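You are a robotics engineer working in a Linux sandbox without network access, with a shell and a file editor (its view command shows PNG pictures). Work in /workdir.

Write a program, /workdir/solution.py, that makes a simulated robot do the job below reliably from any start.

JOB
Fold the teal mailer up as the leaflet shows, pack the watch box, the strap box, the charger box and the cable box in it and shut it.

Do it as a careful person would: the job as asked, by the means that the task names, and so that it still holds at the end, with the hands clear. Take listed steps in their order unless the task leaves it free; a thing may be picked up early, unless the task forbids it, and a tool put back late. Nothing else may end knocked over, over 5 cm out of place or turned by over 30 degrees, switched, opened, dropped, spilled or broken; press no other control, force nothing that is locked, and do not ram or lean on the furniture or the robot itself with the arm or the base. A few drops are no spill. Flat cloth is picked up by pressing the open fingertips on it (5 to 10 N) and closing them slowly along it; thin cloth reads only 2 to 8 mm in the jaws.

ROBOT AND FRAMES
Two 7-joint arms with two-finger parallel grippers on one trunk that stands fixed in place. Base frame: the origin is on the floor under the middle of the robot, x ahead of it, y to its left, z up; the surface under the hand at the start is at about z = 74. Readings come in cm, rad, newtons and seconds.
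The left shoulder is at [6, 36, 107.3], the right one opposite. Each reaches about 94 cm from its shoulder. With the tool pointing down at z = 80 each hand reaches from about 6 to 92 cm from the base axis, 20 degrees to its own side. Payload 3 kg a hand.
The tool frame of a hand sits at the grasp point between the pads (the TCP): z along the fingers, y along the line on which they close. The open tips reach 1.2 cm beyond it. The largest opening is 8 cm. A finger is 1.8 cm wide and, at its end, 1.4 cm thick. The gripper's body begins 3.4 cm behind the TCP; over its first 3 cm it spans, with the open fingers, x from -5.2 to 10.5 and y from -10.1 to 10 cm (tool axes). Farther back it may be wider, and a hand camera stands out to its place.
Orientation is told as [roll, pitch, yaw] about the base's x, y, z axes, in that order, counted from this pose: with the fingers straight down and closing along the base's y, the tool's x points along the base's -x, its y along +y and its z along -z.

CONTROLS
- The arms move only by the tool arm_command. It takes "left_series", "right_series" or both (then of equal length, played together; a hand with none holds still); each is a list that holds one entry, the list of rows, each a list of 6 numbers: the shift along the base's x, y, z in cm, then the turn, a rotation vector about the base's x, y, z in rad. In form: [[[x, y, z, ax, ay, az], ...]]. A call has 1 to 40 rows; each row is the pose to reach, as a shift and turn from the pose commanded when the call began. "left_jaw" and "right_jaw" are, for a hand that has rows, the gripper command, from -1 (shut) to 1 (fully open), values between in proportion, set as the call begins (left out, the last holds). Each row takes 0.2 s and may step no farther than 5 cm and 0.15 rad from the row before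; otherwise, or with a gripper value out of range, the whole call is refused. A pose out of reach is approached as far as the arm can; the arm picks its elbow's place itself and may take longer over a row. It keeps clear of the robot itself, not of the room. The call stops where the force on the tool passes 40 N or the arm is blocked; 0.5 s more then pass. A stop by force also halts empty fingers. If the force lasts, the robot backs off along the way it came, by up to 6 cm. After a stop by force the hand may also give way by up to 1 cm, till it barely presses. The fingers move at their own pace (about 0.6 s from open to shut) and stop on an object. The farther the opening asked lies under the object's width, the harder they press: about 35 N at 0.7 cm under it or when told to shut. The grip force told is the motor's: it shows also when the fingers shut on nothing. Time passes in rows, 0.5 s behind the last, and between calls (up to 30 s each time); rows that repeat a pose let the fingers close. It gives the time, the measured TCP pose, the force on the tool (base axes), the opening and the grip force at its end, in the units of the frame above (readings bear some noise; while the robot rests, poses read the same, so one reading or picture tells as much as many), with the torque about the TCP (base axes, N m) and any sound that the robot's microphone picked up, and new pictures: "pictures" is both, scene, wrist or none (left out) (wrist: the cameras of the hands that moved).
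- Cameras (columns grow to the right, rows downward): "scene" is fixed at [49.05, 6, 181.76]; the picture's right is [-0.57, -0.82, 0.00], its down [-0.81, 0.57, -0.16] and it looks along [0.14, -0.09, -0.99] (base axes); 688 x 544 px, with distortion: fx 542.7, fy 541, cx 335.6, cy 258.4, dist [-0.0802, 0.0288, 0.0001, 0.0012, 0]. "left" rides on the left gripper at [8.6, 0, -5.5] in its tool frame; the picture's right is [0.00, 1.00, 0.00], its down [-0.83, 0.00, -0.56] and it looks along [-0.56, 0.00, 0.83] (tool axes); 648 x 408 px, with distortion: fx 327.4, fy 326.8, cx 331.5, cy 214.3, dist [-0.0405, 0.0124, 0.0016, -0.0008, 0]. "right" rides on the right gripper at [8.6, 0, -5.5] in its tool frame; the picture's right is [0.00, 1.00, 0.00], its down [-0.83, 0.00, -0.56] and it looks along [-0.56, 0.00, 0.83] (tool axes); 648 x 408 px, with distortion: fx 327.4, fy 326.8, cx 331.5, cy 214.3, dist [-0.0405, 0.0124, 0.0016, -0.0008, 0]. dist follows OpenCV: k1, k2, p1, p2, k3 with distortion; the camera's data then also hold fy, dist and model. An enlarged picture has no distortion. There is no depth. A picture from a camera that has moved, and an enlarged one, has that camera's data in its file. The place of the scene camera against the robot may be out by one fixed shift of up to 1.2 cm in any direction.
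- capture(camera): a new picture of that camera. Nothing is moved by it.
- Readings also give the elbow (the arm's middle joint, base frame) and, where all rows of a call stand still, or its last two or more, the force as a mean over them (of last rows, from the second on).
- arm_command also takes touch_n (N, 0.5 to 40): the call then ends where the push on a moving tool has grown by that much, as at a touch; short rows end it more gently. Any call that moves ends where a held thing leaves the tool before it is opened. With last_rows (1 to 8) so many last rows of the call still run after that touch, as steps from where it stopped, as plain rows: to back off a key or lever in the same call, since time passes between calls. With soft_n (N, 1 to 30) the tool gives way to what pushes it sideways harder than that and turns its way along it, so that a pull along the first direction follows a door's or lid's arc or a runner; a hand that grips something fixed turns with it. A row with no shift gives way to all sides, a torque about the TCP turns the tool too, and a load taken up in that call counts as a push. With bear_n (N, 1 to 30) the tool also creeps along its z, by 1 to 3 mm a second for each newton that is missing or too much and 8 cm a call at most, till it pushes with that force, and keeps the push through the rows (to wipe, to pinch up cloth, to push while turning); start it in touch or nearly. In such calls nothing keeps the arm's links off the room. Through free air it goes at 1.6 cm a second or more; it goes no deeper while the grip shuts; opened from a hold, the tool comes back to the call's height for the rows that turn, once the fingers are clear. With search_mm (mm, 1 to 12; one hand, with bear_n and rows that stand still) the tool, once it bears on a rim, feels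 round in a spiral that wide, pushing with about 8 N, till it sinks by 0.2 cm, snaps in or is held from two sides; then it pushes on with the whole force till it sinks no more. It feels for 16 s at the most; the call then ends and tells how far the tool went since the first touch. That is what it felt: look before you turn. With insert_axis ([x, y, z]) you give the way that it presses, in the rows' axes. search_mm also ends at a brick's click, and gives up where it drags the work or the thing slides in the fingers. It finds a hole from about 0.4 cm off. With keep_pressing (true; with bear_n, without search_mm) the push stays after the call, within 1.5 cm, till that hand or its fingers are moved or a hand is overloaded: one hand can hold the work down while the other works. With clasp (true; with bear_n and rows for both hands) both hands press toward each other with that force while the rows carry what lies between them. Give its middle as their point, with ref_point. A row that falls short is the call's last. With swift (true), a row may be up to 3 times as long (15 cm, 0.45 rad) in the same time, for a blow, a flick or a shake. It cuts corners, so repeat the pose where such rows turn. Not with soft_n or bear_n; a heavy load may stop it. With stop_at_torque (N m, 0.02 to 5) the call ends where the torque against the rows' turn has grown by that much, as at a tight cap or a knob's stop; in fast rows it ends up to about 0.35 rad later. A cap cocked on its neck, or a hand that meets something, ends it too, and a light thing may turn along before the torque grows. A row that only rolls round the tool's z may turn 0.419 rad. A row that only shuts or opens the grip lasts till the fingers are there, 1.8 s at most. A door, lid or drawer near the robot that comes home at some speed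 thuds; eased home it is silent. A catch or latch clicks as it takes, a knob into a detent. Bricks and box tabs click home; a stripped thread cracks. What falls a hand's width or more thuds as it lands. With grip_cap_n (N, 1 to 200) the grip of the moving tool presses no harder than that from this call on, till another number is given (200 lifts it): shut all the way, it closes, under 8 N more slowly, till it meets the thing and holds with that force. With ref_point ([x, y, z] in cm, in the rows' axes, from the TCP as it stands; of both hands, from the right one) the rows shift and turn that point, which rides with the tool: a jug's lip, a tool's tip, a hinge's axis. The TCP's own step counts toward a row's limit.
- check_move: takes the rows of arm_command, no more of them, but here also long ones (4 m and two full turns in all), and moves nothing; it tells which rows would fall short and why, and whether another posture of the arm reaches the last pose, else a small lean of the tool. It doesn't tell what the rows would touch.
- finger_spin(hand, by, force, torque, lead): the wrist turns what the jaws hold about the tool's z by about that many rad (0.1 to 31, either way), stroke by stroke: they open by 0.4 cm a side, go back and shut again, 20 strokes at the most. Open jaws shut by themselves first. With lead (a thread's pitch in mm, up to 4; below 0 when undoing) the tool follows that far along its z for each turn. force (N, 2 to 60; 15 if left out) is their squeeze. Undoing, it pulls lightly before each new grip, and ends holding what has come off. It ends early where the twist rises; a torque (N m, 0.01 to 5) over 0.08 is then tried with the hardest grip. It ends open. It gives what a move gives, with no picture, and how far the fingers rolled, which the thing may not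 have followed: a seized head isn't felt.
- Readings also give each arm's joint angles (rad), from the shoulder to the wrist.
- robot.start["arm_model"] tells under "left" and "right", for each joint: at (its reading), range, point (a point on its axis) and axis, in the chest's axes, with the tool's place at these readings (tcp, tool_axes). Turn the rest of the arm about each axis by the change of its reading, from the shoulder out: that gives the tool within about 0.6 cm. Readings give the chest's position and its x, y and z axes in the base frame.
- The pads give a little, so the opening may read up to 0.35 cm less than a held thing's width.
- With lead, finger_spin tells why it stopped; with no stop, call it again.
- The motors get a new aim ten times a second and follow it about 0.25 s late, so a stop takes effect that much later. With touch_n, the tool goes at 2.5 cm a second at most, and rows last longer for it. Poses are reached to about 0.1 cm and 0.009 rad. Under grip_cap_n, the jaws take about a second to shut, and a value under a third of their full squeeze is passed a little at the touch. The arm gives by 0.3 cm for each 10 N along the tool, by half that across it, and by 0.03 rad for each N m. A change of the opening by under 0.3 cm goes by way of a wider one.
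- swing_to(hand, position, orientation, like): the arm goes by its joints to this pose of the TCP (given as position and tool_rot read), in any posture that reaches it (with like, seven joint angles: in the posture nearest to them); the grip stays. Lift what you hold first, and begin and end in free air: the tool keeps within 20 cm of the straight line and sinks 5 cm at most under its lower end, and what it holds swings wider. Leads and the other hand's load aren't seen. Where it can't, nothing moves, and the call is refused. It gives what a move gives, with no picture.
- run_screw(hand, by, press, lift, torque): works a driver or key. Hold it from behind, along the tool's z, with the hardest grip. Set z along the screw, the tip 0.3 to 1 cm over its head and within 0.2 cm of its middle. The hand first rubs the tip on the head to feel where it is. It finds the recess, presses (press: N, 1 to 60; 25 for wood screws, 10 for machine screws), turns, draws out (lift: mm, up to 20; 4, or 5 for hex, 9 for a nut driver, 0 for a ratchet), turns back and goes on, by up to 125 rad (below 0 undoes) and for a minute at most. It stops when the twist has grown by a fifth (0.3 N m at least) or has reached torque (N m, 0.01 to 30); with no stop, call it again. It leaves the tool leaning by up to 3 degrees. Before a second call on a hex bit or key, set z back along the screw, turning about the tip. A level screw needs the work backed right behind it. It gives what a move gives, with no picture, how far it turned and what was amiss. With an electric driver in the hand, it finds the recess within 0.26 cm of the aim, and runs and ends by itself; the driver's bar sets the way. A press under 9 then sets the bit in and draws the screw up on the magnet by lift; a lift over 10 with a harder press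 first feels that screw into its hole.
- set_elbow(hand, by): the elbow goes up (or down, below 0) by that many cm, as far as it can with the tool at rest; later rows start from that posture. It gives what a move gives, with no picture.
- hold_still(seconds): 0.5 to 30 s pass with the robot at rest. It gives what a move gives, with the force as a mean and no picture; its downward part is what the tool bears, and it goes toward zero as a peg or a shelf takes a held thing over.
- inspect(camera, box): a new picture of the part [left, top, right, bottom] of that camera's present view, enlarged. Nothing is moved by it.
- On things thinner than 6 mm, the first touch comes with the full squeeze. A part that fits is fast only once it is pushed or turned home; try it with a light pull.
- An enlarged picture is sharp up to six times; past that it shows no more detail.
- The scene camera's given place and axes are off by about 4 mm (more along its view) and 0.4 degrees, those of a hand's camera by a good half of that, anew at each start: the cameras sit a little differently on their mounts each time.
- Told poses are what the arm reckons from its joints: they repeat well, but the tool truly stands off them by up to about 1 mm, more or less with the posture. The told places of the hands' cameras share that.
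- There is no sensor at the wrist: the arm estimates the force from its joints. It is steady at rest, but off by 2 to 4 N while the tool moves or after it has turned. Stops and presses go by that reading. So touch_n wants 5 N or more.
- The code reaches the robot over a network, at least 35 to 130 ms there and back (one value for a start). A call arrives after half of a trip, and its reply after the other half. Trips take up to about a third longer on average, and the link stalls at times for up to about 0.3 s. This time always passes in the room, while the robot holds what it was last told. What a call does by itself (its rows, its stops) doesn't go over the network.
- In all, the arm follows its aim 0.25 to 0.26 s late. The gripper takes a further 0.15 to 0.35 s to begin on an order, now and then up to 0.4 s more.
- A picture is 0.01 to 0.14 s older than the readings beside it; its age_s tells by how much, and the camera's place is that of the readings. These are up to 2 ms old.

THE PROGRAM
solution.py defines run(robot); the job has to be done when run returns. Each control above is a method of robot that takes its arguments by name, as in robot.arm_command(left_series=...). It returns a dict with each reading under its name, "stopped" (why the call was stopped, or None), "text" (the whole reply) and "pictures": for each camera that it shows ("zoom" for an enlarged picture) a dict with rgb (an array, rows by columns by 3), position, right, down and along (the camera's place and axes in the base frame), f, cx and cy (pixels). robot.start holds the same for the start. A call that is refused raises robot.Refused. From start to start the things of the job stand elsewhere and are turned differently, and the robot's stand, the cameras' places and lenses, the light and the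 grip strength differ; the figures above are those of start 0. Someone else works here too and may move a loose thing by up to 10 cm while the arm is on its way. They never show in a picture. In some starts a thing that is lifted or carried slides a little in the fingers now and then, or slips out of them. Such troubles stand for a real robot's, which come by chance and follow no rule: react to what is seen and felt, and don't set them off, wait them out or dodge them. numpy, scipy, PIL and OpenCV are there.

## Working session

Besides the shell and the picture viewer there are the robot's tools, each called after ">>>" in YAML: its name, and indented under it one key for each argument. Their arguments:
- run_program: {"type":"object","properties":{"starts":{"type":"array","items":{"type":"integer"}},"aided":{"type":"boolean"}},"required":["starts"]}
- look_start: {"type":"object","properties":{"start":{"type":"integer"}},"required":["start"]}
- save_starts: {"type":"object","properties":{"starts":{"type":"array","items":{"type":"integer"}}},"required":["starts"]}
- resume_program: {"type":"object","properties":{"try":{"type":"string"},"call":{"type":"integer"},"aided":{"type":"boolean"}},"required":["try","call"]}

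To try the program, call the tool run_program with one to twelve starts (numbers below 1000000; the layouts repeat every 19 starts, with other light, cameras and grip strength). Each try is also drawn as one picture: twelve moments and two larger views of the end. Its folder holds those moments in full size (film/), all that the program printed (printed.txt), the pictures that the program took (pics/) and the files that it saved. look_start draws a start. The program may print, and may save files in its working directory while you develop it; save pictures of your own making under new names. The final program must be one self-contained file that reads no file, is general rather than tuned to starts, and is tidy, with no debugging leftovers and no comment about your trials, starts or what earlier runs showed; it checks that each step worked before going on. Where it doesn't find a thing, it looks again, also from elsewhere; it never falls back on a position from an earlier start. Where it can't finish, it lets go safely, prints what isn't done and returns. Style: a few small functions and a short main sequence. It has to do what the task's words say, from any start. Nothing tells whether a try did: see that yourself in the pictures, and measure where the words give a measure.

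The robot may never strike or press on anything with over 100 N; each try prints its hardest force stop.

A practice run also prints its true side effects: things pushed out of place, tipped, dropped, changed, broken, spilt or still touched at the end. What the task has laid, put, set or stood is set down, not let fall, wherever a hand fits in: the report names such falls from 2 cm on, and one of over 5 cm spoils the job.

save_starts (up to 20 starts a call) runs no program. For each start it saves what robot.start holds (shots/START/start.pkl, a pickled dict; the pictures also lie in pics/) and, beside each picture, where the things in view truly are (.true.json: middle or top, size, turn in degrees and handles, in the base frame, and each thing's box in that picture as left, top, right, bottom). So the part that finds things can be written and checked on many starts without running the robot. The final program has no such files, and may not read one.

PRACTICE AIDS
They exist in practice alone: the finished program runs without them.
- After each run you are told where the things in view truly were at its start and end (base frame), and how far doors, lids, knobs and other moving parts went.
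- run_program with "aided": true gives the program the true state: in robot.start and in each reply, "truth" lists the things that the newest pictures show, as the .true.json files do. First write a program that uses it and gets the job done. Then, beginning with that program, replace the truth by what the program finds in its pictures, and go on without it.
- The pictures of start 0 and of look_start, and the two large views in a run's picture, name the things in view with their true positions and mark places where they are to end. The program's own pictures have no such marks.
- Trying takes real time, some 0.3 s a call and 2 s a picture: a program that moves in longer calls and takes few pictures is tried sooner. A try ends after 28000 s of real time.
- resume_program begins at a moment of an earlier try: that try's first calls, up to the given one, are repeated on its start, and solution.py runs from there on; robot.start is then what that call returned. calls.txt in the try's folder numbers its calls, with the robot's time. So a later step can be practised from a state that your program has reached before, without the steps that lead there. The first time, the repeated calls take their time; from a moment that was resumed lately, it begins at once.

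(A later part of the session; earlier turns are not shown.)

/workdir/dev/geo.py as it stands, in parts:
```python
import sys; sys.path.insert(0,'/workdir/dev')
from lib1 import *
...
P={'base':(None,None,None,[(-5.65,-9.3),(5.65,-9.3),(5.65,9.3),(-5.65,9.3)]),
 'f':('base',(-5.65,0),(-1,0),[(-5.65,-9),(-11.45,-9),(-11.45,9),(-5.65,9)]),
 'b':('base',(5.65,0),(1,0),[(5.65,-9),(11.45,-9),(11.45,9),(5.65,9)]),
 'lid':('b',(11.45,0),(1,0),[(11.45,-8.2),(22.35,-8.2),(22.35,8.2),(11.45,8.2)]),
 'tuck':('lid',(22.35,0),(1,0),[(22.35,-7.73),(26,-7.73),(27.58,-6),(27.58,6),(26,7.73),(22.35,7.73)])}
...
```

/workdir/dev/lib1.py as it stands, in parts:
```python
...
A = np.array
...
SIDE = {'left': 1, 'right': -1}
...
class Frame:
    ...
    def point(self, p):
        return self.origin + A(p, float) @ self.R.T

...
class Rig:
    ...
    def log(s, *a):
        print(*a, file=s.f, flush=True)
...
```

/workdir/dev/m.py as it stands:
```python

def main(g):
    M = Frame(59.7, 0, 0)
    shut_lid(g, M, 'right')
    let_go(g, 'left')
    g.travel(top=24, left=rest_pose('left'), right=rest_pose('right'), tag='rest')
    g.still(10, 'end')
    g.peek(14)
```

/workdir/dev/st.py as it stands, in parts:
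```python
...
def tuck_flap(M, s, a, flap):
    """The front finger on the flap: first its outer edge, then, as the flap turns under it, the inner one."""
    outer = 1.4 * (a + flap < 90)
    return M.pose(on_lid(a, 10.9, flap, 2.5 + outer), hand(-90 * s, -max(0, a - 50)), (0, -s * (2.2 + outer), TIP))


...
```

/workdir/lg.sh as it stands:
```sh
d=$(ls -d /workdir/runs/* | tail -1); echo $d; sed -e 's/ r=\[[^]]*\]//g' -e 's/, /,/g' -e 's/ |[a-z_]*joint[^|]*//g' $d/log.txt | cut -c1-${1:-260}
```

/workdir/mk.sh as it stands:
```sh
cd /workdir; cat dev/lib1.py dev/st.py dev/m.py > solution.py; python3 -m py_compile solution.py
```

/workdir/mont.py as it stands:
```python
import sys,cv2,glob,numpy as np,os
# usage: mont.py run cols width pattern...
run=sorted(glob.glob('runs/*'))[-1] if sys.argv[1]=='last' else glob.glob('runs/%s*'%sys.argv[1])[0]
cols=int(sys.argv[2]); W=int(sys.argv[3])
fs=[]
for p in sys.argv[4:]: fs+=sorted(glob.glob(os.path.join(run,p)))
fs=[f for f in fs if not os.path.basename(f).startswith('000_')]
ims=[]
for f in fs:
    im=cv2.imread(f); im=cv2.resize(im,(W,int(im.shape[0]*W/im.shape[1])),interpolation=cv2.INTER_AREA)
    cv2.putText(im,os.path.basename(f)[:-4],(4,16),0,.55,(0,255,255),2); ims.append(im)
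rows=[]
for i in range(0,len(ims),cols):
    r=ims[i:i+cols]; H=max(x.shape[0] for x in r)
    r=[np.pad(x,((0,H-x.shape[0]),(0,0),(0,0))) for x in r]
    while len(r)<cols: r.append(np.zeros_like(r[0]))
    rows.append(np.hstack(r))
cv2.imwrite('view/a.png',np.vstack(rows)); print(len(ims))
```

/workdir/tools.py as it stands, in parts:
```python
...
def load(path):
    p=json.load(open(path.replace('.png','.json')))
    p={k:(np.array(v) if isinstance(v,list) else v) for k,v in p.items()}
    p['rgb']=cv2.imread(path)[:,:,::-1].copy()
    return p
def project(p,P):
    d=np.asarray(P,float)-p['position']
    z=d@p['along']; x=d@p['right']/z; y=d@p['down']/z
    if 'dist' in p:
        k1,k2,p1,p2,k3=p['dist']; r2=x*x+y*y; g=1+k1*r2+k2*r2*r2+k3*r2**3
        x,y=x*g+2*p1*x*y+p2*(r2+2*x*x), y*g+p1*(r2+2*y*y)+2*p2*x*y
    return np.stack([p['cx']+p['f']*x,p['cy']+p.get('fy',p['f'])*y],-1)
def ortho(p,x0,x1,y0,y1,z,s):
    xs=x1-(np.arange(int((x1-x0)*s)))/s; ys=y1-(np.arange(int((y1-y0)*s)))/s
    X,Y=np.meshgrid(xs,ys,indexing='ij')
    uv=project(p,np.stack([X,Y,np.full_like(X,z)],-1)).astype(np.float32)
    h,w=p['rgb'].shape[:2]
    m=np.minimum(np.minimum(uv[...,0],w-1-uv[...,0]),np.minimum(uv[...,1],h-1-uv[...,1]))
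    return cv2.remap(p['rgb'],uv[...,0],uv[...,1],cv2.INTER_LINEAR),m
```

View /workdir/view/a.png

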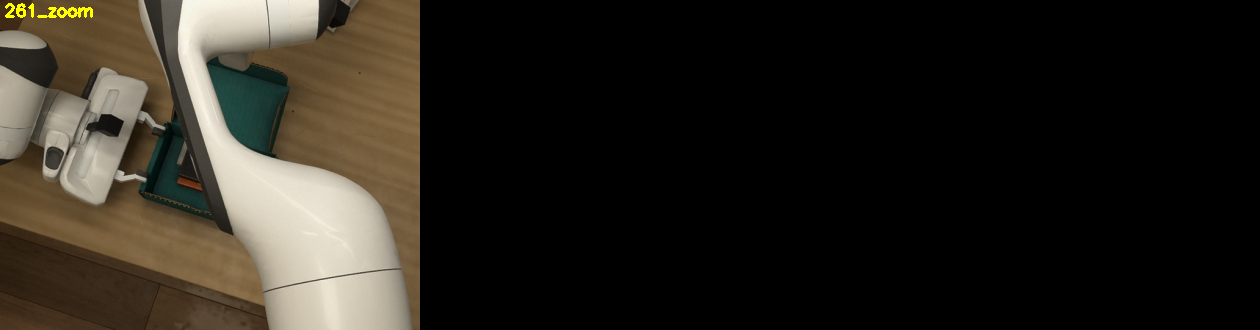

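```bash
cd /workdir; sed -i 's/hand(-90 \* s, -max(0, a - 50)), (0, -s \* (2.2 + outer), TIP))/hand(-90 * s, -np.interp(a, [-55, -25, 50, 71], [14, 0, 0, 20])), (0, -s * (2.2 + outer), TIP))/' dev/st.py; sh mk.sh
```

```text
(no output)
```

>>> resume_program:
  try: "049_start13"
  call: 204
  aided: true

```text
start 13: the program ran to its end; ended at 563 s after 17 calls; force stops 0; side effects: none; picture: runs/051_start13/film.png
truly, at the start (base frame, cm): teal mailer middle [60.5, -2.0, 74.1], turned -90.0 degrees; watch box middle [64.2, 32.9, 74.9], turned 147.0 degrees; teal mailer inside top [60.9, -2.0, 74.3], turned -90.0 degrees; strap box middle [76.7, 32.1, 74.8], turned 120.0 degrees; charger box middle [56.8, -39.5, 74.9], turned 136.0 degrees; cable box middle [77.9, -34.1, 74.8], turned -60.0 degrees; teal mailer left front ear middle [52.1, 9.5, 74.1], turned to -0.0 degrees (shut 90.0, open 0.0); teal mailer left inner wall middle [60.5, 16.7, 74.1], turned to 0.0 degrees (shut 90.0, open 0.0); teal mailer left wall top middle [60.5, 13.5, 74.1], turned to 0.0 degrees (shut 90.0, open 0.0); teal mailer left outer wall middle [60.5, 10.3, 74.1], turned to -0.0 degrees (shut 90.0, open 0.0); teal mailer right inner wall middle [60.5, -20.6, 74.1], turned to 0.0 degrees (shut 90.0, open 0.0); teal mailer right wall top middle [60.5, -17.5, 74.1], turned to 0.0 degrees (shut 90.0, open 0.0); teal mailer right front ear middle [52.1, -13.5, 74.1], turned to -0.0 degrees (shut 90.0, open 0.0); teal mailer right outer wall middle [60.5, -14.2, 74.1], turned to -0.0 degrees (shut 90.0, open 0.0); teal mailer front wall middle [52.0, -2.0, 74.1], turned to 0.0 degrees (shut 90.0, open 0.0); teal mailer left back ear middle [68.9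, 9.5, 74.1], turned to 0.0 degrees (shut 90.0, open 0.0)
truly, at the end (base frame, cm): teal mailer middle [59.8, 0.0, 74.1], turned -91.0 degrees; watch box middle [61.0, 0.0, 77.0], turned 89.0 degrees; teal mailer inside top [60.2, 0.0, 74.3], turned -91.0 degrees; strap box middle [59.1, 0.0, 75.1], turned 90.0 degrees; charger box middle [63.0, 3.8, 75.2], turned 180.0 degrees; cable box middle [63.0, -3.0, 75.1], turned -90.0 degrees; teal mailer left wall top middle [59.8, 9.1, 80.0], turned to 79.6 degrees (shut 90.0, open 0.0); teal mailer right wall top middle [59.7, -9.0, 80.0], turned to 82.7 degrees (shut 90.0, open 0.0); teal mailer left front ear middle [56.7, 9.1, 76.9], turned to 89.5 degrees (shut 90.0, open 0.0); teal mailer right front ear middle [56.5, -8.9, 76.9], turned to 89.5 degrees (shut 90.0, open 0.0); teal mailer left outer wall middle [59.8, 9.4, 77.1], turned to 89.6 degrees (shut 90.0, open 0.0); teal mailer right outer wall middle [59.7, -9.3, 77.1], turned to 89.5 degrees (shut 90.0, open 0.0); teal mailer left inner wall middle [59.8, 8.7, 77.2], turned to 99.6 degrees (shut 90.0, open 0.0); teal mailer right inner wall middle [59.7, -8.6, 77.2], turned to 96.5 degrees (shut 90.0, open 0.0); teal mailer right lid wing middle [60.2, -8.0, 77.6], turned to 94.2 degrees (shut 90.0, open 0.0); teal mailer left lid wing middle [60.3, 7.9, 77.6], turned to 98.1 degrees (shut 90.0, open 0.0)
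truly, parts that move: teal mailer left front ear turns from 90 (shut) to 0 (open) degrees: -0 at the start, -0 to 89.5 on the way, 89.5 at the end; teal mailer left inner wall turns from 90 (shut) to 0 (open) degrees: 0 at the start, 0 to 99.8 on the way, 99.6 at the end; teal mailer left wall top turns from 90 (shut) to 0 (open) degrees: 0 at the start, 0 to 79.6 on the way, 79.6 at the end; teal mailer left outer wall turns from 90 (shut) to 0 (open) degrees: -0 at the start, -0 to 90.4 on the way, 89.6 at the end; teal mailer right inner wall turns from 90 (shut) to 0 (open) degrees: 0 at the start, 0 to 96.5 on the way, 96.5 at the end; teal mailer right wall top turns from 90 (shut) to 0 (open) degrees: 0 at the start, 0 to 82.7 on the way, 82.7 at the end; teal mailer right front ear turns from 90 (shut) to 0 (open) degrees: -0 at the start, -0 to 89.5 on the way, 89.5 at the end; teal mailer right outer wall turns from 90 (shut) to 0 (open) degrees: -0 at the start, -0 to 89.5 on the way, 89.5 at the end
```

```bash
cd /workdir; sh lg.sh; python3 mont.py last 3 420 'pics/*zoom.png'
```

```text
/workdir/runs/051_start13
#2 lid-30 t=524.7 R p=[11.39,0.21,18.91] F=[2,-1,2] w=4.38 || Ltop=80 tuck=94 Lout=90 Lin=100 LlidW=98 lid=-27 RlidW=94 b=86 f=90 Rtop=83 M=59.7,0.0,-1
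#3 lid0 t=526.5 R p=[5.42,0.11,17.48] F=[1,-1,3] w=4.41 || tuck=106 lid=3 M=59.7,0.0,-1
#4 lid30 t=528.2 R p=[0.79,0.06,14.73] F=[0,-1,2] w=4.41 || lid=32 M=59.7,0.0,-1
#5 lid50 t=530.1 R p=[-1.33,-0.02,11.94] F=[0,-1,3] w=4.41 || lid=53 M=59.7,0.0,-1
#6 lid62 t=531.3 R p=[-2.37,-0.05,10.34] F=[-1,-3,2] w=4.41 || lid=64 M=59.7,0.0,-1
#7 lid71 t=532.6 R p=[-3.18,0.01,9.0] F=[0,-2,3] w=4.44 || tuck=101 lid=73 M=59.7,0.0,0
#10 open t=534.7 R p=[-6.48,-0.08,10.68] F=[1,-1,-2] w=8.0 || LbE=90 M=59.7,0.0,-1
#11 shut t=536.6 R p=[-7.13,-0.13,6.89] F=[-1,-4,9] w=7.97 || tuck=84 lid=96 RfE=90 M=59.7,0.0,-1
#12 held t=542.2 || M=59.8,0.0,-1
#13 up t=544.6 R p=[-7.23,-0.16,14.54] F=[1,-3,-3] w=8.0 || M=59.8,0.0,-1
#14 off t=546.0 L p=[0.07,9.91,10.77] F=[-2,-1,-1] w=6.03 || M=59.8,0.0,-1
#15 rest t=552.2 L p=[-10.41,35.87,27.88] F=[1,0,1] w=6.03 R p=[-9.18,-36.16,28.03] F=[0,1,1] w=8.0 || Rout=90 Rin=96 M=59.8,0.0,-1
#16 end t=562.9 || M=59.8,0.0,-1
2
```

View /workdir/view/a.png

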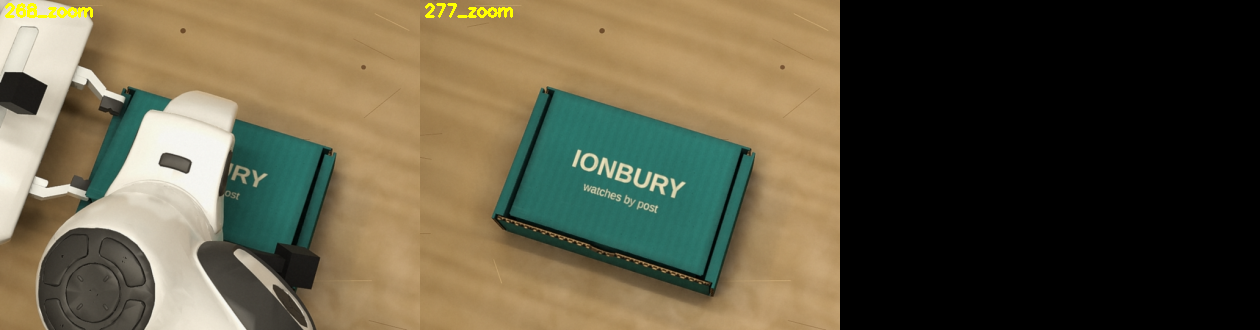

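```bash
cd /workdir; cp dev/st.py dev/st_051.py; cat tools.py; python3 - <<'EOF'
import cv2,glob,numpy as np
ims=[]
for i in range(19):
    im=cv2.imread(glob.glob(f'shots/{i}/pics/*scene.png')[0]); print(i,im.shape,end=';')
    im=cv2.resize(im,(400,300),interpolation=cv2.INTER_AREA); cv2.putText(im,str(i),(4,20),0,.7,(0,255,255),2); ims.append(im)
ims.append(np.zeros_like(ims[0]))
cv2.imwrite('view/a.png',np.vstack([np.hstack(ims[i:i+5]) for i in range(0,20,5)]))
EOF
```

```text
import cv2, json, numpy as np, glob
def load(path):
    p=json.load(open(path.replace('.png','.json')))
    p={k:(np.array(v) if isinstance(v,list) else v) for k,v in p.items()}
    p['rgb']=cv2.imread(path)[:,:,::-1].copy()
    return p
def project(p,P):
    d=np.asarray(P,float)-p['position']
    z=d@p['along']; x=d@p['right']/z; y=d@p['down']/z
    if 'dist' in p:
        k1,k2,p1,p2,k3=p['dist']; r2=x*x+y*y; g=1+k1*r2+k2*r2*r2+k3*r2**3
        x,y=x*g+2*p1*x*y+p2*(r2+2*x*x), y*g+p1*(r2+2*y*y)+2*p2*x*y
    return np.stack([p['cx']+p['f']*x,p['cy']+p.get('fy',p['f'])*y],-1)
def ortho(p,x0,x1,y0,y1,z,s):
    xs=x1-(np.arange(int((x1-x0)*s)))/s; ys=y1-(np.arange(int((y1-y0)*s)))/s
    X,Y=np.meshgrid(xs,ys,indexing='ij')
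    uv=project(p,np.stack([X,Y,np.full_like(X,z)],-1)).astype(np.float32)
    h,w=p['rgb'].shape[:2]
    m=np.minimum(np.minimum(uv[...,0],w-1-uv[...,0]),np.minimum(uv[...,1],h-1-uv[...,1]))
    return cv2.remap(p['rgb'],uv[...,0],uv[...,1],cv2.INTER_LINEAR),m
0 (544, 688, 3);1 (544, 688, 3);2 (544, 688, 3);3 (544, 688, 3);4 (544, 688, 3);5 (544, 688, 3);6 (544, 688, 3);7 (544, 688, 3);8 (544, 688, 3);9 (544, 688, 3);10 (544, 688, 3);11 (544, 688, 3);12 (544, 688, 3);13 (544, 688, 3);14 (544, 688, 3);15 (544, 688, 3);16 (544, 688, 3);17 (544, 688, 3);18 (544, 688, 3);
```

View /workdir/view/a.png

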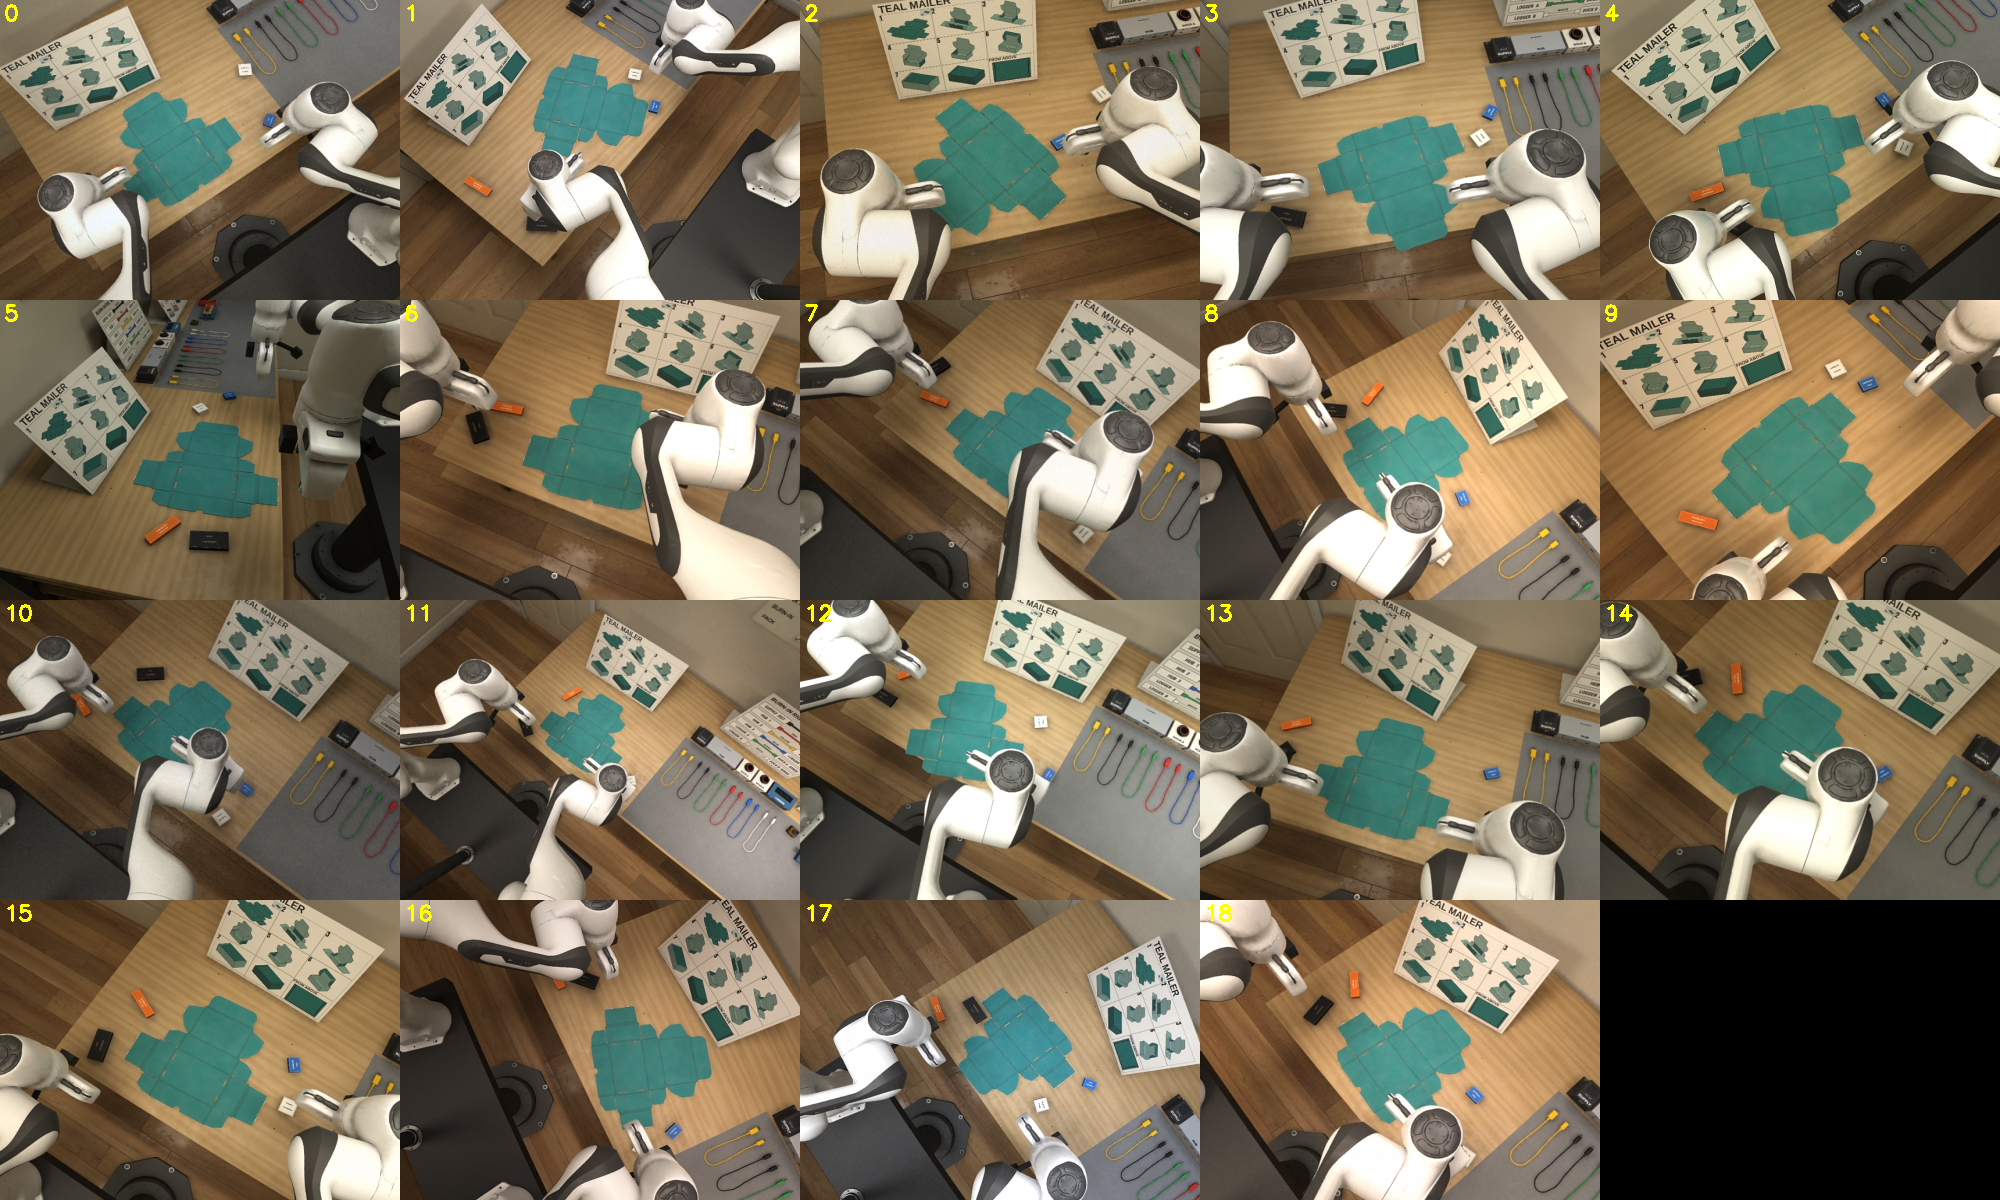

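```bash
cd /workdir; cat > /tmp/lay.py <<'EOF'
import sys; sys.path.insert(0,'/workdir'); sys.path.insert(0,'/workdir/dev')
from tools import *
from geo import *
ims=[]; S=3
for i in range(19):
    p=load(glob.glob(f'shots/{i}/pics/*scene.png')[0])
    im,_=ortho(p,30,110,-60,60,74,S); im=im[:,:,::-1].copy()
    T={t['name']:t for t in json.load(open(glob.glob(f'shots/{i}/pics/*scene.true.json')[0]))['things']}
    px=lambda q:np.int32(np.c_[(60-q[:,1])*S,(110-q[:,0])*S])
    for M,c in ((Frame(53,-6,-10),(0,0,255)),(Frame(57,0,0),(255,0,255))):
        m=np.zeros(im.shape[:2],np.uint8)
        for k in P: cv2.fillPoly(m,[px(M.point(np.c_[A(P[k][3]),np.zeros(len(P[k][3]))]))],1)
        cv2.drawContours(im,cv2.findContours(m,0,2)[0],-1,c,1)
    s=f'{i}: '
    for n in ('teal mailer','watch box','strap box','charger box','cable box'):
        if n in T:
            t=T[n]; s+=f"{n[:5]} {t['centre'][0]:.0f},{t['centre'][1]:.0f},{t['yaw']:.0f} {'' if i else t['size']} | "
            a,b=t['size'][0]/2,t['size'][1]/2
            cv2.polylines(im,[px(Frame(*t['centre'][:2],t['yaw']).point([[a,b,0],[a,-b,0],[-a,-b,0],[-a,b,0]]))],True,(0,255,0),1)
    print(s,np.round(p['position']),int(p['f']))
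    cv2.putText(im,str(i),(4,20),0,.7,(0,255,255),2); ims.append(im)
ims.append(np.zeros_like(ims[0]))
cv2.imwrite('view/a.png',np.vstack([np.hstack(ims[i:i+5]) for i in range(0,20,5)]))
EOF
python3 /tmp/lay.py
```

```text
0: teal  60,3,-90 [18.6, 11.3, 0.3] | watch 68,39,104 [10.0, 4.8, 1.8] | strap 70,27,104 [10.0, 2.8, 1.6] | charg 76,-35,-120 [4.6, 4.6, 1.8] | cable 55,-30,123 [4.6, 3.4, 1.6] |  [ 49.   6. 182.] 542
1: teal  75,-16,114  | watch 53,26,36  | strap 79,30,-173  | charg 64,-40,-154  | cable 50,-33,-70  |  [ 30.  28. 211.] 696
2: teal  68,0,30  | watch 70,38,101  | strap 50,34,-108  | charg 80,-34,20  | cable 68,-18,-72  |  [ 32.   9. 181.] 696
3: teal  74,-6,100  | watch 61,26,70  | strap 70,31,-112  | charg 76,-34,24  | cable 84,-39,142  |  [ 46.  -3. 175.] 600
4: teal  72,1,67  | watch 62,29,24  | strap 75,30,74  | charg 52,-26,-61  | cable 67,-31,176  |  [ 54.  13. 179.] 602
5: teal  67,10,179  | watch 63,30,7  | strap 75,29,-129  | charg 74,-24,-136  | cable 64,-35,-154  |  [ 61.  63. 148.] 511
6: teal  60,-5,-81  | watch 57,33,44  | strap 67,28,101  | charg 80,-30,109  | cable 72,-35,-91  |  [ 33. -14. 173.] 610
7: teal  60,-2,-90  | watch 71,38,-13  | strap 62,30,-75  | charg 54,-35,171  | cable 61,-29,145  |  [ 37. -16. 172.] 545
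8: teal  60,3,-90  | watch 56,34,141  | strap 72,32,23  | charg 58,-28,108  | cable 75,-17,-106  |  [ 49. -16. 173.] 521
9: teal  74,6,91  | watch 57,38,-68  | strap 75,35,-146  | charg 84,-21,-105  | cable 75,-24,-108  |  [ 57.  18. 177.] 670
10: teal  61,5,-95  | watch 79,26,131  | strap 54,38,-109  | charg 51,-27,164  | cable 64,-28,-93  |  [ 38. -25. 212.] 696
11: teal  61,-4,-85  | watch 49,22,-119  | strap 77,16,-17  | charg 61,-35,137  | cable 49,-34,-21  |  [ 51. -22. 181.] 377
12: teal  56,-3,-68  | watch 58,35,-92  | strap 72,31,140  | charg 79,-22,34  | cable 63,-35,-3  |  [ 49. -21. 178.] 482
13: teal  60,-2,-90  | watch 64,33,147  | strap 77,32,120  | charg 57,-40,136  | cable 78,-34,-60  |  [ 42. -13. 176.] 564
14: teal  60,3,-90  | watch 67,38,-37  | strap 77,26,-136  | charg 57,-24,-111  | cable 79,-24,160  |  [ 53. -14. 177.] 649
15: teal  61,11,-86  | watch 54,40,-164  | strap 72,37,-116  | charg 67,-17,96  | cable 80,-12,35  |  [ 51.   4. 174.] 576
16: teal  61,-8,-107  | watch 60,28,-46  | strap 52,32,93  | charg 52,-34,-54  | cable 64,-34,19  |  [ 49.  -5. 180.] 540
17: teal  72,16,94  | watch 62,36,-91  | strap 50,44,-104  | charg 61,-8,-109  | cable 80,-11,123  |  [ 54.  12. 186.] 518
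18: teal  61,2,-95  | watch 56,33,-164  | strap 71,33,56  | charg 60,-33,13  | cable 75,-21,-90  |  [ 48. -16. 173.] 562
```

View /workdir/view/a.png

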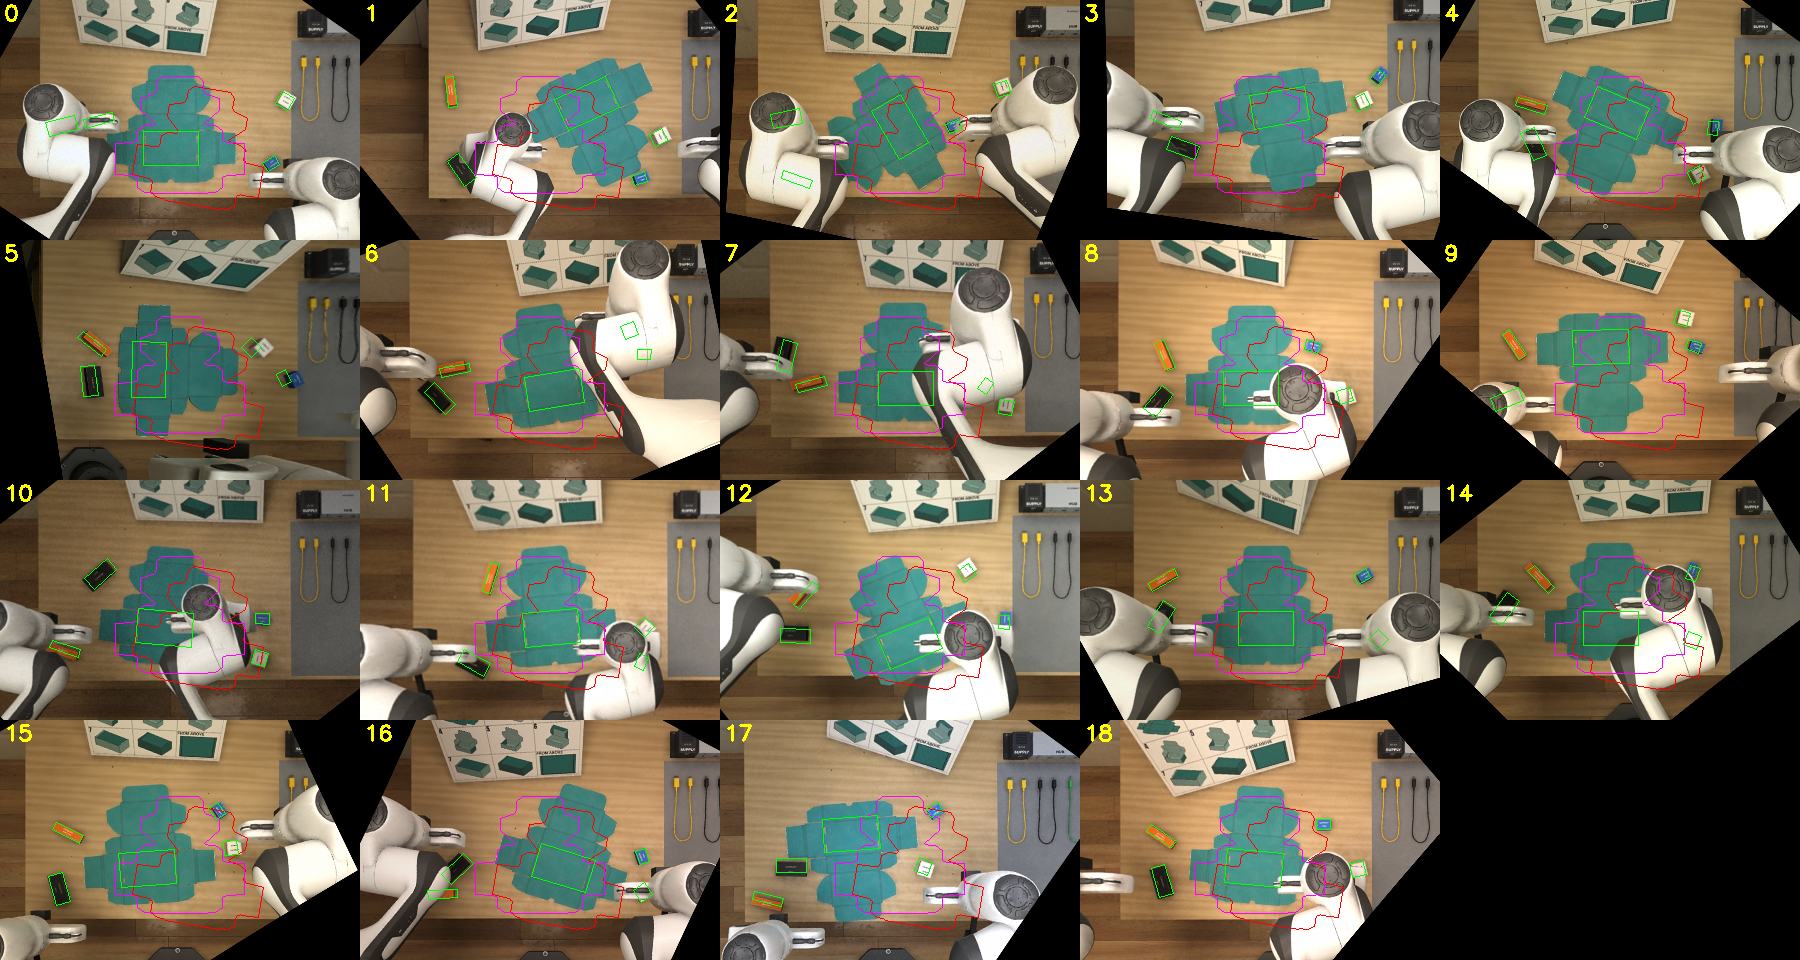

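>>> save_starts:
  starts: [100,101,102,103,104,105,106,107,108,109,110,111,112,113,114,115,116,117,118,119]

```text
shots/100: start.pkl, pics/000_scene.true.json, pics/000_right.true.json, pics/000_left.true.json
shots/101: start.pkl, pics/000_scene.true.json, pics/000_right.true.json, pics/000_left.true.json
shots/102: start.pkl, pics/000_scene.true.json, pics/000_right.true.json, pics/000_left.true.json
shots/103: start.pkl, pics/000_scene.true.json, pics/000_right.true.json, pics/000_left.true.json
shots/104: start.pkl, pics/000_scene.true.json, pics/000_right.true.json, pics/000_left.true.json
shots/105: start.pkl, pics/000_scene.true.json, pics/000_right.true.json, pics/000_left.true.json
shots/106: start.pkl, pics/000_scene.true.json, pics/000_right.true.json, pics/000_left.true.json
shots/107: start.pkl, pics/000_scene.true.json, pics/000_right.true.json, pics/000_left.true.json
shots/108: start.pkl, pics/000_scene.true.json, pics/000_right.true.json, pics/000_left.true.json
shots/109: start.pkl, pics/000_scene.true.json, pics/000_right.true.json, pics/000_left.true.json
shots/110: start.pkl, pics/000_scene.true.json, pics/000_right.true.json, pics/000_left.true.json
shots/111: start.pkl, pics/000_scene.true.json, pics/000_right.true.json, pics/000_left.true.json
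shots/112: start.pkl, pics/000_scene.true.json, pics/000_right.true.json, pics/000_left.true.json
shots/113: start.pkl, pics/000_scene.true.json, pics/000_right.true.json, pics/000_left.true.json
shots/114: start.pkl, pics/000_scene.true.json, pics/000_right.true.json, pics/000_left.true.json
shots/115: start.pkl, pics/000_scene.true.json, pics/000_right.true.json, pics/000_left.true.json
shots/116: start.pkl, pics/000_scene.true.json, pics/000_right.true.json, pics/000_left.true.json
shots/117: start.pkl, pics/000_scene.true.json, pics/000_right.true.json, pics/000_left.true.json
shots/118: start.pkl, pics/000_scene.true.json, pics/000_right.true.json, pics/000_left.true.json
shots/119: start.pkl, pics/000_scene.true.json, pics/000_right.true.json, pics/000_left.true.json
```

```bash
cd /workdir
python3 - <<'EOF'
import cv2,glob,numpy as np
ims=[]
for i in [5,17,9,16,100,101,102,103,104,105,106,107,108,109,110,111]:
    im=cv2.imread(glob.glob(f'shots/{i}/pics/*{"left" if i%2 else "right"}.png')[0])
    im=cv2.resize(im,(432,272),interpolation=cv2.INTER_AREA); cv2.putText(im,str(i),(4,20),0,.7,(0,255,255),2); ims.append(im)
cv2.imwrite('view/a.png',np.vstack([np.hstack(ims[i:i+4]) for i in range(0,16,4)]))
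import pickle
d=pickle.load(open('shots/100/start.pkl','rb')); print(d.keys()); p=d['pictures']['left']; print({k:(v if k!='rgb' else v.shape) for k,v in p.items()})
EOF
```

```text
dict_keys(['stopped', 'text', 'time', 'left_position', 'left_tool_rot', 'left_force', 'left_wrist_torque', 'left_width', 'left_gripper_force', 'left_joint angles', 'left_elbow', 'right_position', 'right_tool_rot', 'right_force', 'right_wrist_torque', 'right_width', 'right_gripper_force', 'right_joint angles', 'right_elbow', 'chest position', 'chest axes', 'pictures', 'arm_model'])
{'position': array([ 37.23,  28.53, 112.48]), 'right': array([-9.e-04,  1.e+00, -7.e-04]), 'down': array([0.8264, 0.0011, 0.5631]), 'along': array([ 0.5631,  0.    , -0.8264]), 'f': 327.4, 'cx': 331.5, 'cy': 214.3, 'fy': 326.8, 'dist': array([-0.0405,  0.0124,  0.0016, -0.0008,  0.    ]), 'model': 'radial', 'age_s': 0.034, 'rgb': (408, 648, 3)}
```

View /workdir/view/a.png

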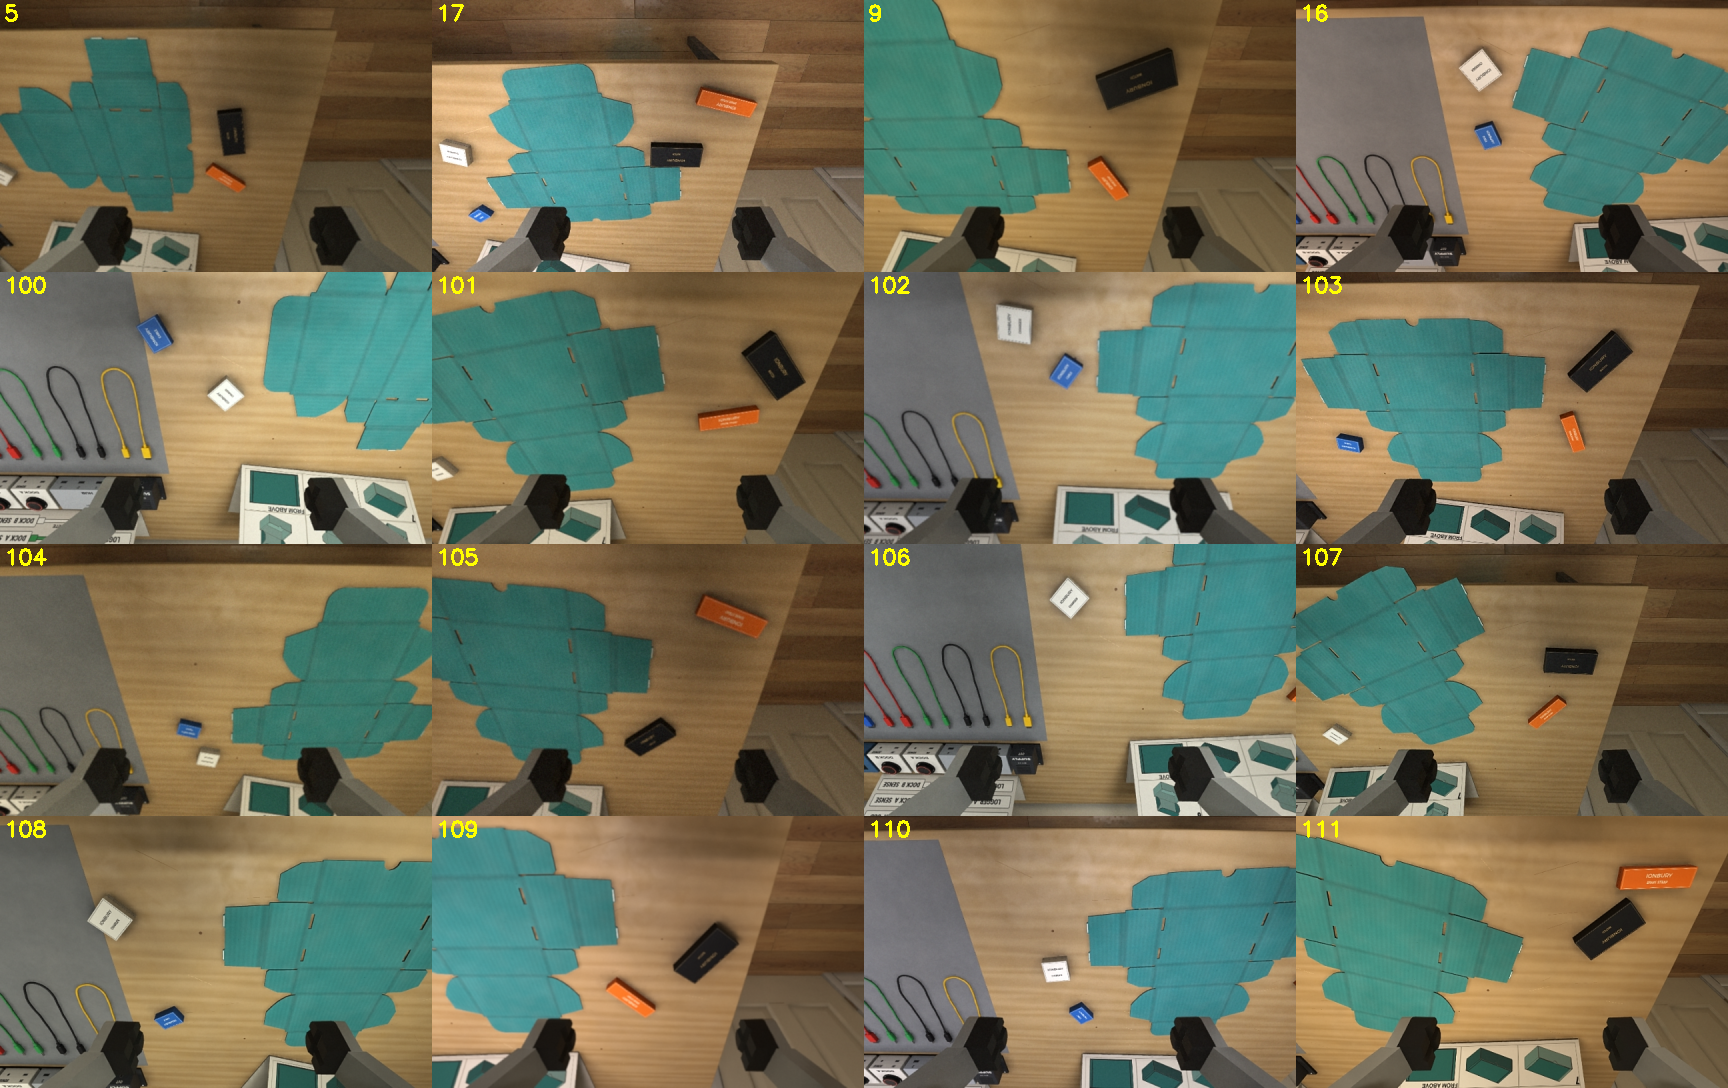

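```bash
cd /workdir; cat > /tmp/col.py <<'EOF'
import sys; sys.path.insert(0,'/workdir'); sys.path.insert(0,'/workdir/dev')
from tools import *
from lib1 import *
import pickle, collections
S=collections.defaultdict(list); sizes=collections.defaultdict(set)
for i in list(range(19))+list(range(100,120)):
    d=pickle.load(open(f'shots/{i}/start.pkl','rb'))
    T={}
    for f in glob.glob(f'shots/{i}/pics/*.true.json'): T.update({t['name']:t for t in json.load(open(f))['things']})
    for h in SIDE:
        p=d['pictures'][h]; im=cv2.GaussianBlur(p['rgb'].astype(np.float32),(0,0),1)+4
        L=np.log(im); u,v,b=L[...,0]-L[...,1],L[...,2]-L[...,1],L[...,1]
        def samp(P):
            q=np.round(project(p,P)).astype(int); ok=(q[:,0]>3)&(q[:,0]<644)&(q[:,1]>3)&(q[:,1]<290)
            q=q[ok]; return np.c_[u[q[:,1],q[:,0]],v[q[:,1],q[:,0]],b[q[:,1],q[:,0]]]
        g=np.stack(np.meshgrid(np.arange(50,84),np.arange(-32,36),[74.]),-1).reshape(-1,3)
        w=samp(g); w=w[(w[:,0]>.05)&(w[:,1]<-.1)]; ref=np.median(w,0); S['ref'].append(ref)
        S['wood'].append(np.r_[np.percentile(w-ref,10,axis=0)]); S['wood+'].append(np.percentile(w-ref,90,axis=0))
        for n,gg in (('floor',np.stack(np.meshgrid(np.arange(38,42),np.arange(-32,36),[74.]),-1)),('floor2',np.stack(np.meshgrid(np.arange(50,70),np.arange(55,60),[74.]),-1)),('mat',np.stack(np.meshgrid(np.arange(52,62),np.arange(-56,-50),[74.]),-1))):
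            w=samp(gg.reshape(-1,3))
            if len(w)>20: S[n].append(np.median(w,0)-ref)
        for n,t in T.items():
            if 'centre' in t and 'size' in t and 'now' not in t:
                sizes[n].add(tuple(t['size']))
                a=np.stack(np.meshgrid(np.linspace(-.35,.35,8),np.linspace(-.35,.35,8),[1.]),-1).reshape(-1,3)*t['size']
                w=samp(Frame(*t['centre'][:2],t['yaw']).point(a))
                if len(w)>60: S[n].append(np.median(w,0)-ref)
for n,v in S.items():
    v=A(v); print(f'{n:12s}',len(v),'min',v.min(0).round(2),'med',np.median(v,0).round(2),'max',v.max(0).round(2))
print(dict(sizes))
EOF
python3 /tmp/col.py
```

```text
ref          78 min [ 0.15 -0.47  4.52] med [ 0.22 -0.4   4.92] max [ 0.28 -0.27  5.22]
wood         78 min [-0.08 -0.1  -0.41] med [-0.02 -0.04 -0.21] max [-0.01 -0.02 -0.03]
wood+        78 min [0.01 0.03 0.05] med [0.02 0.05 0.11] max [0.1  0.11 0.3 ]
watch box    37 min [-0.19  0.23 -1.66] med [-0.17  0.33 -1.47] max [-0.12  0.36 -1.15]
strap box    31 min [ 0.42 -0.74 -0.59] med [ 0.49 -0.53 -0.27] max [ 0.58 -0.37 -0.09]
mat          29 min [-0.19  0.3  -0.48] med [-0.17  0.32 -0.29] max [-0.16  0.35 -0.21]
cable box    35 min [-0.82  0.75 -0.56] med [-0.7   0.84 -0.32] max [-0.55  0.9  -0.16]
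floor2       30 min [ 0.08 -0.15 -1.08] med [ 0.11 -0.12 -0.74] max [ 0.12 -0.08 -0.37]
teal mailer  65 min [-0.97  0.29 -0.12] med [-0.92  0.33  0.01] max [-0.88  0.37  0.24]
charger box  34 min [-0.23  0.23  0.06] med [-0.17  0.28  0.4 ] max [-0.14  0.35  0.57]
floor        9 min [ 0.07 -0.06 -0.9 ] med [ 0.09 -0.03 -0.8 ] max [ 0.09 -0.01 -0.58]
{'teal mailer': {(18.6, 11.3, 0.3)}, 'watch box': {(10.0, 4.8, 1.8)}, 'strap box': {(10.0, 2.8, 1.6)}, 'charger box': {(4.6, 4.6, 1.8)}, 'cable box': {(4.6, 3.4, 1.6)}}
```

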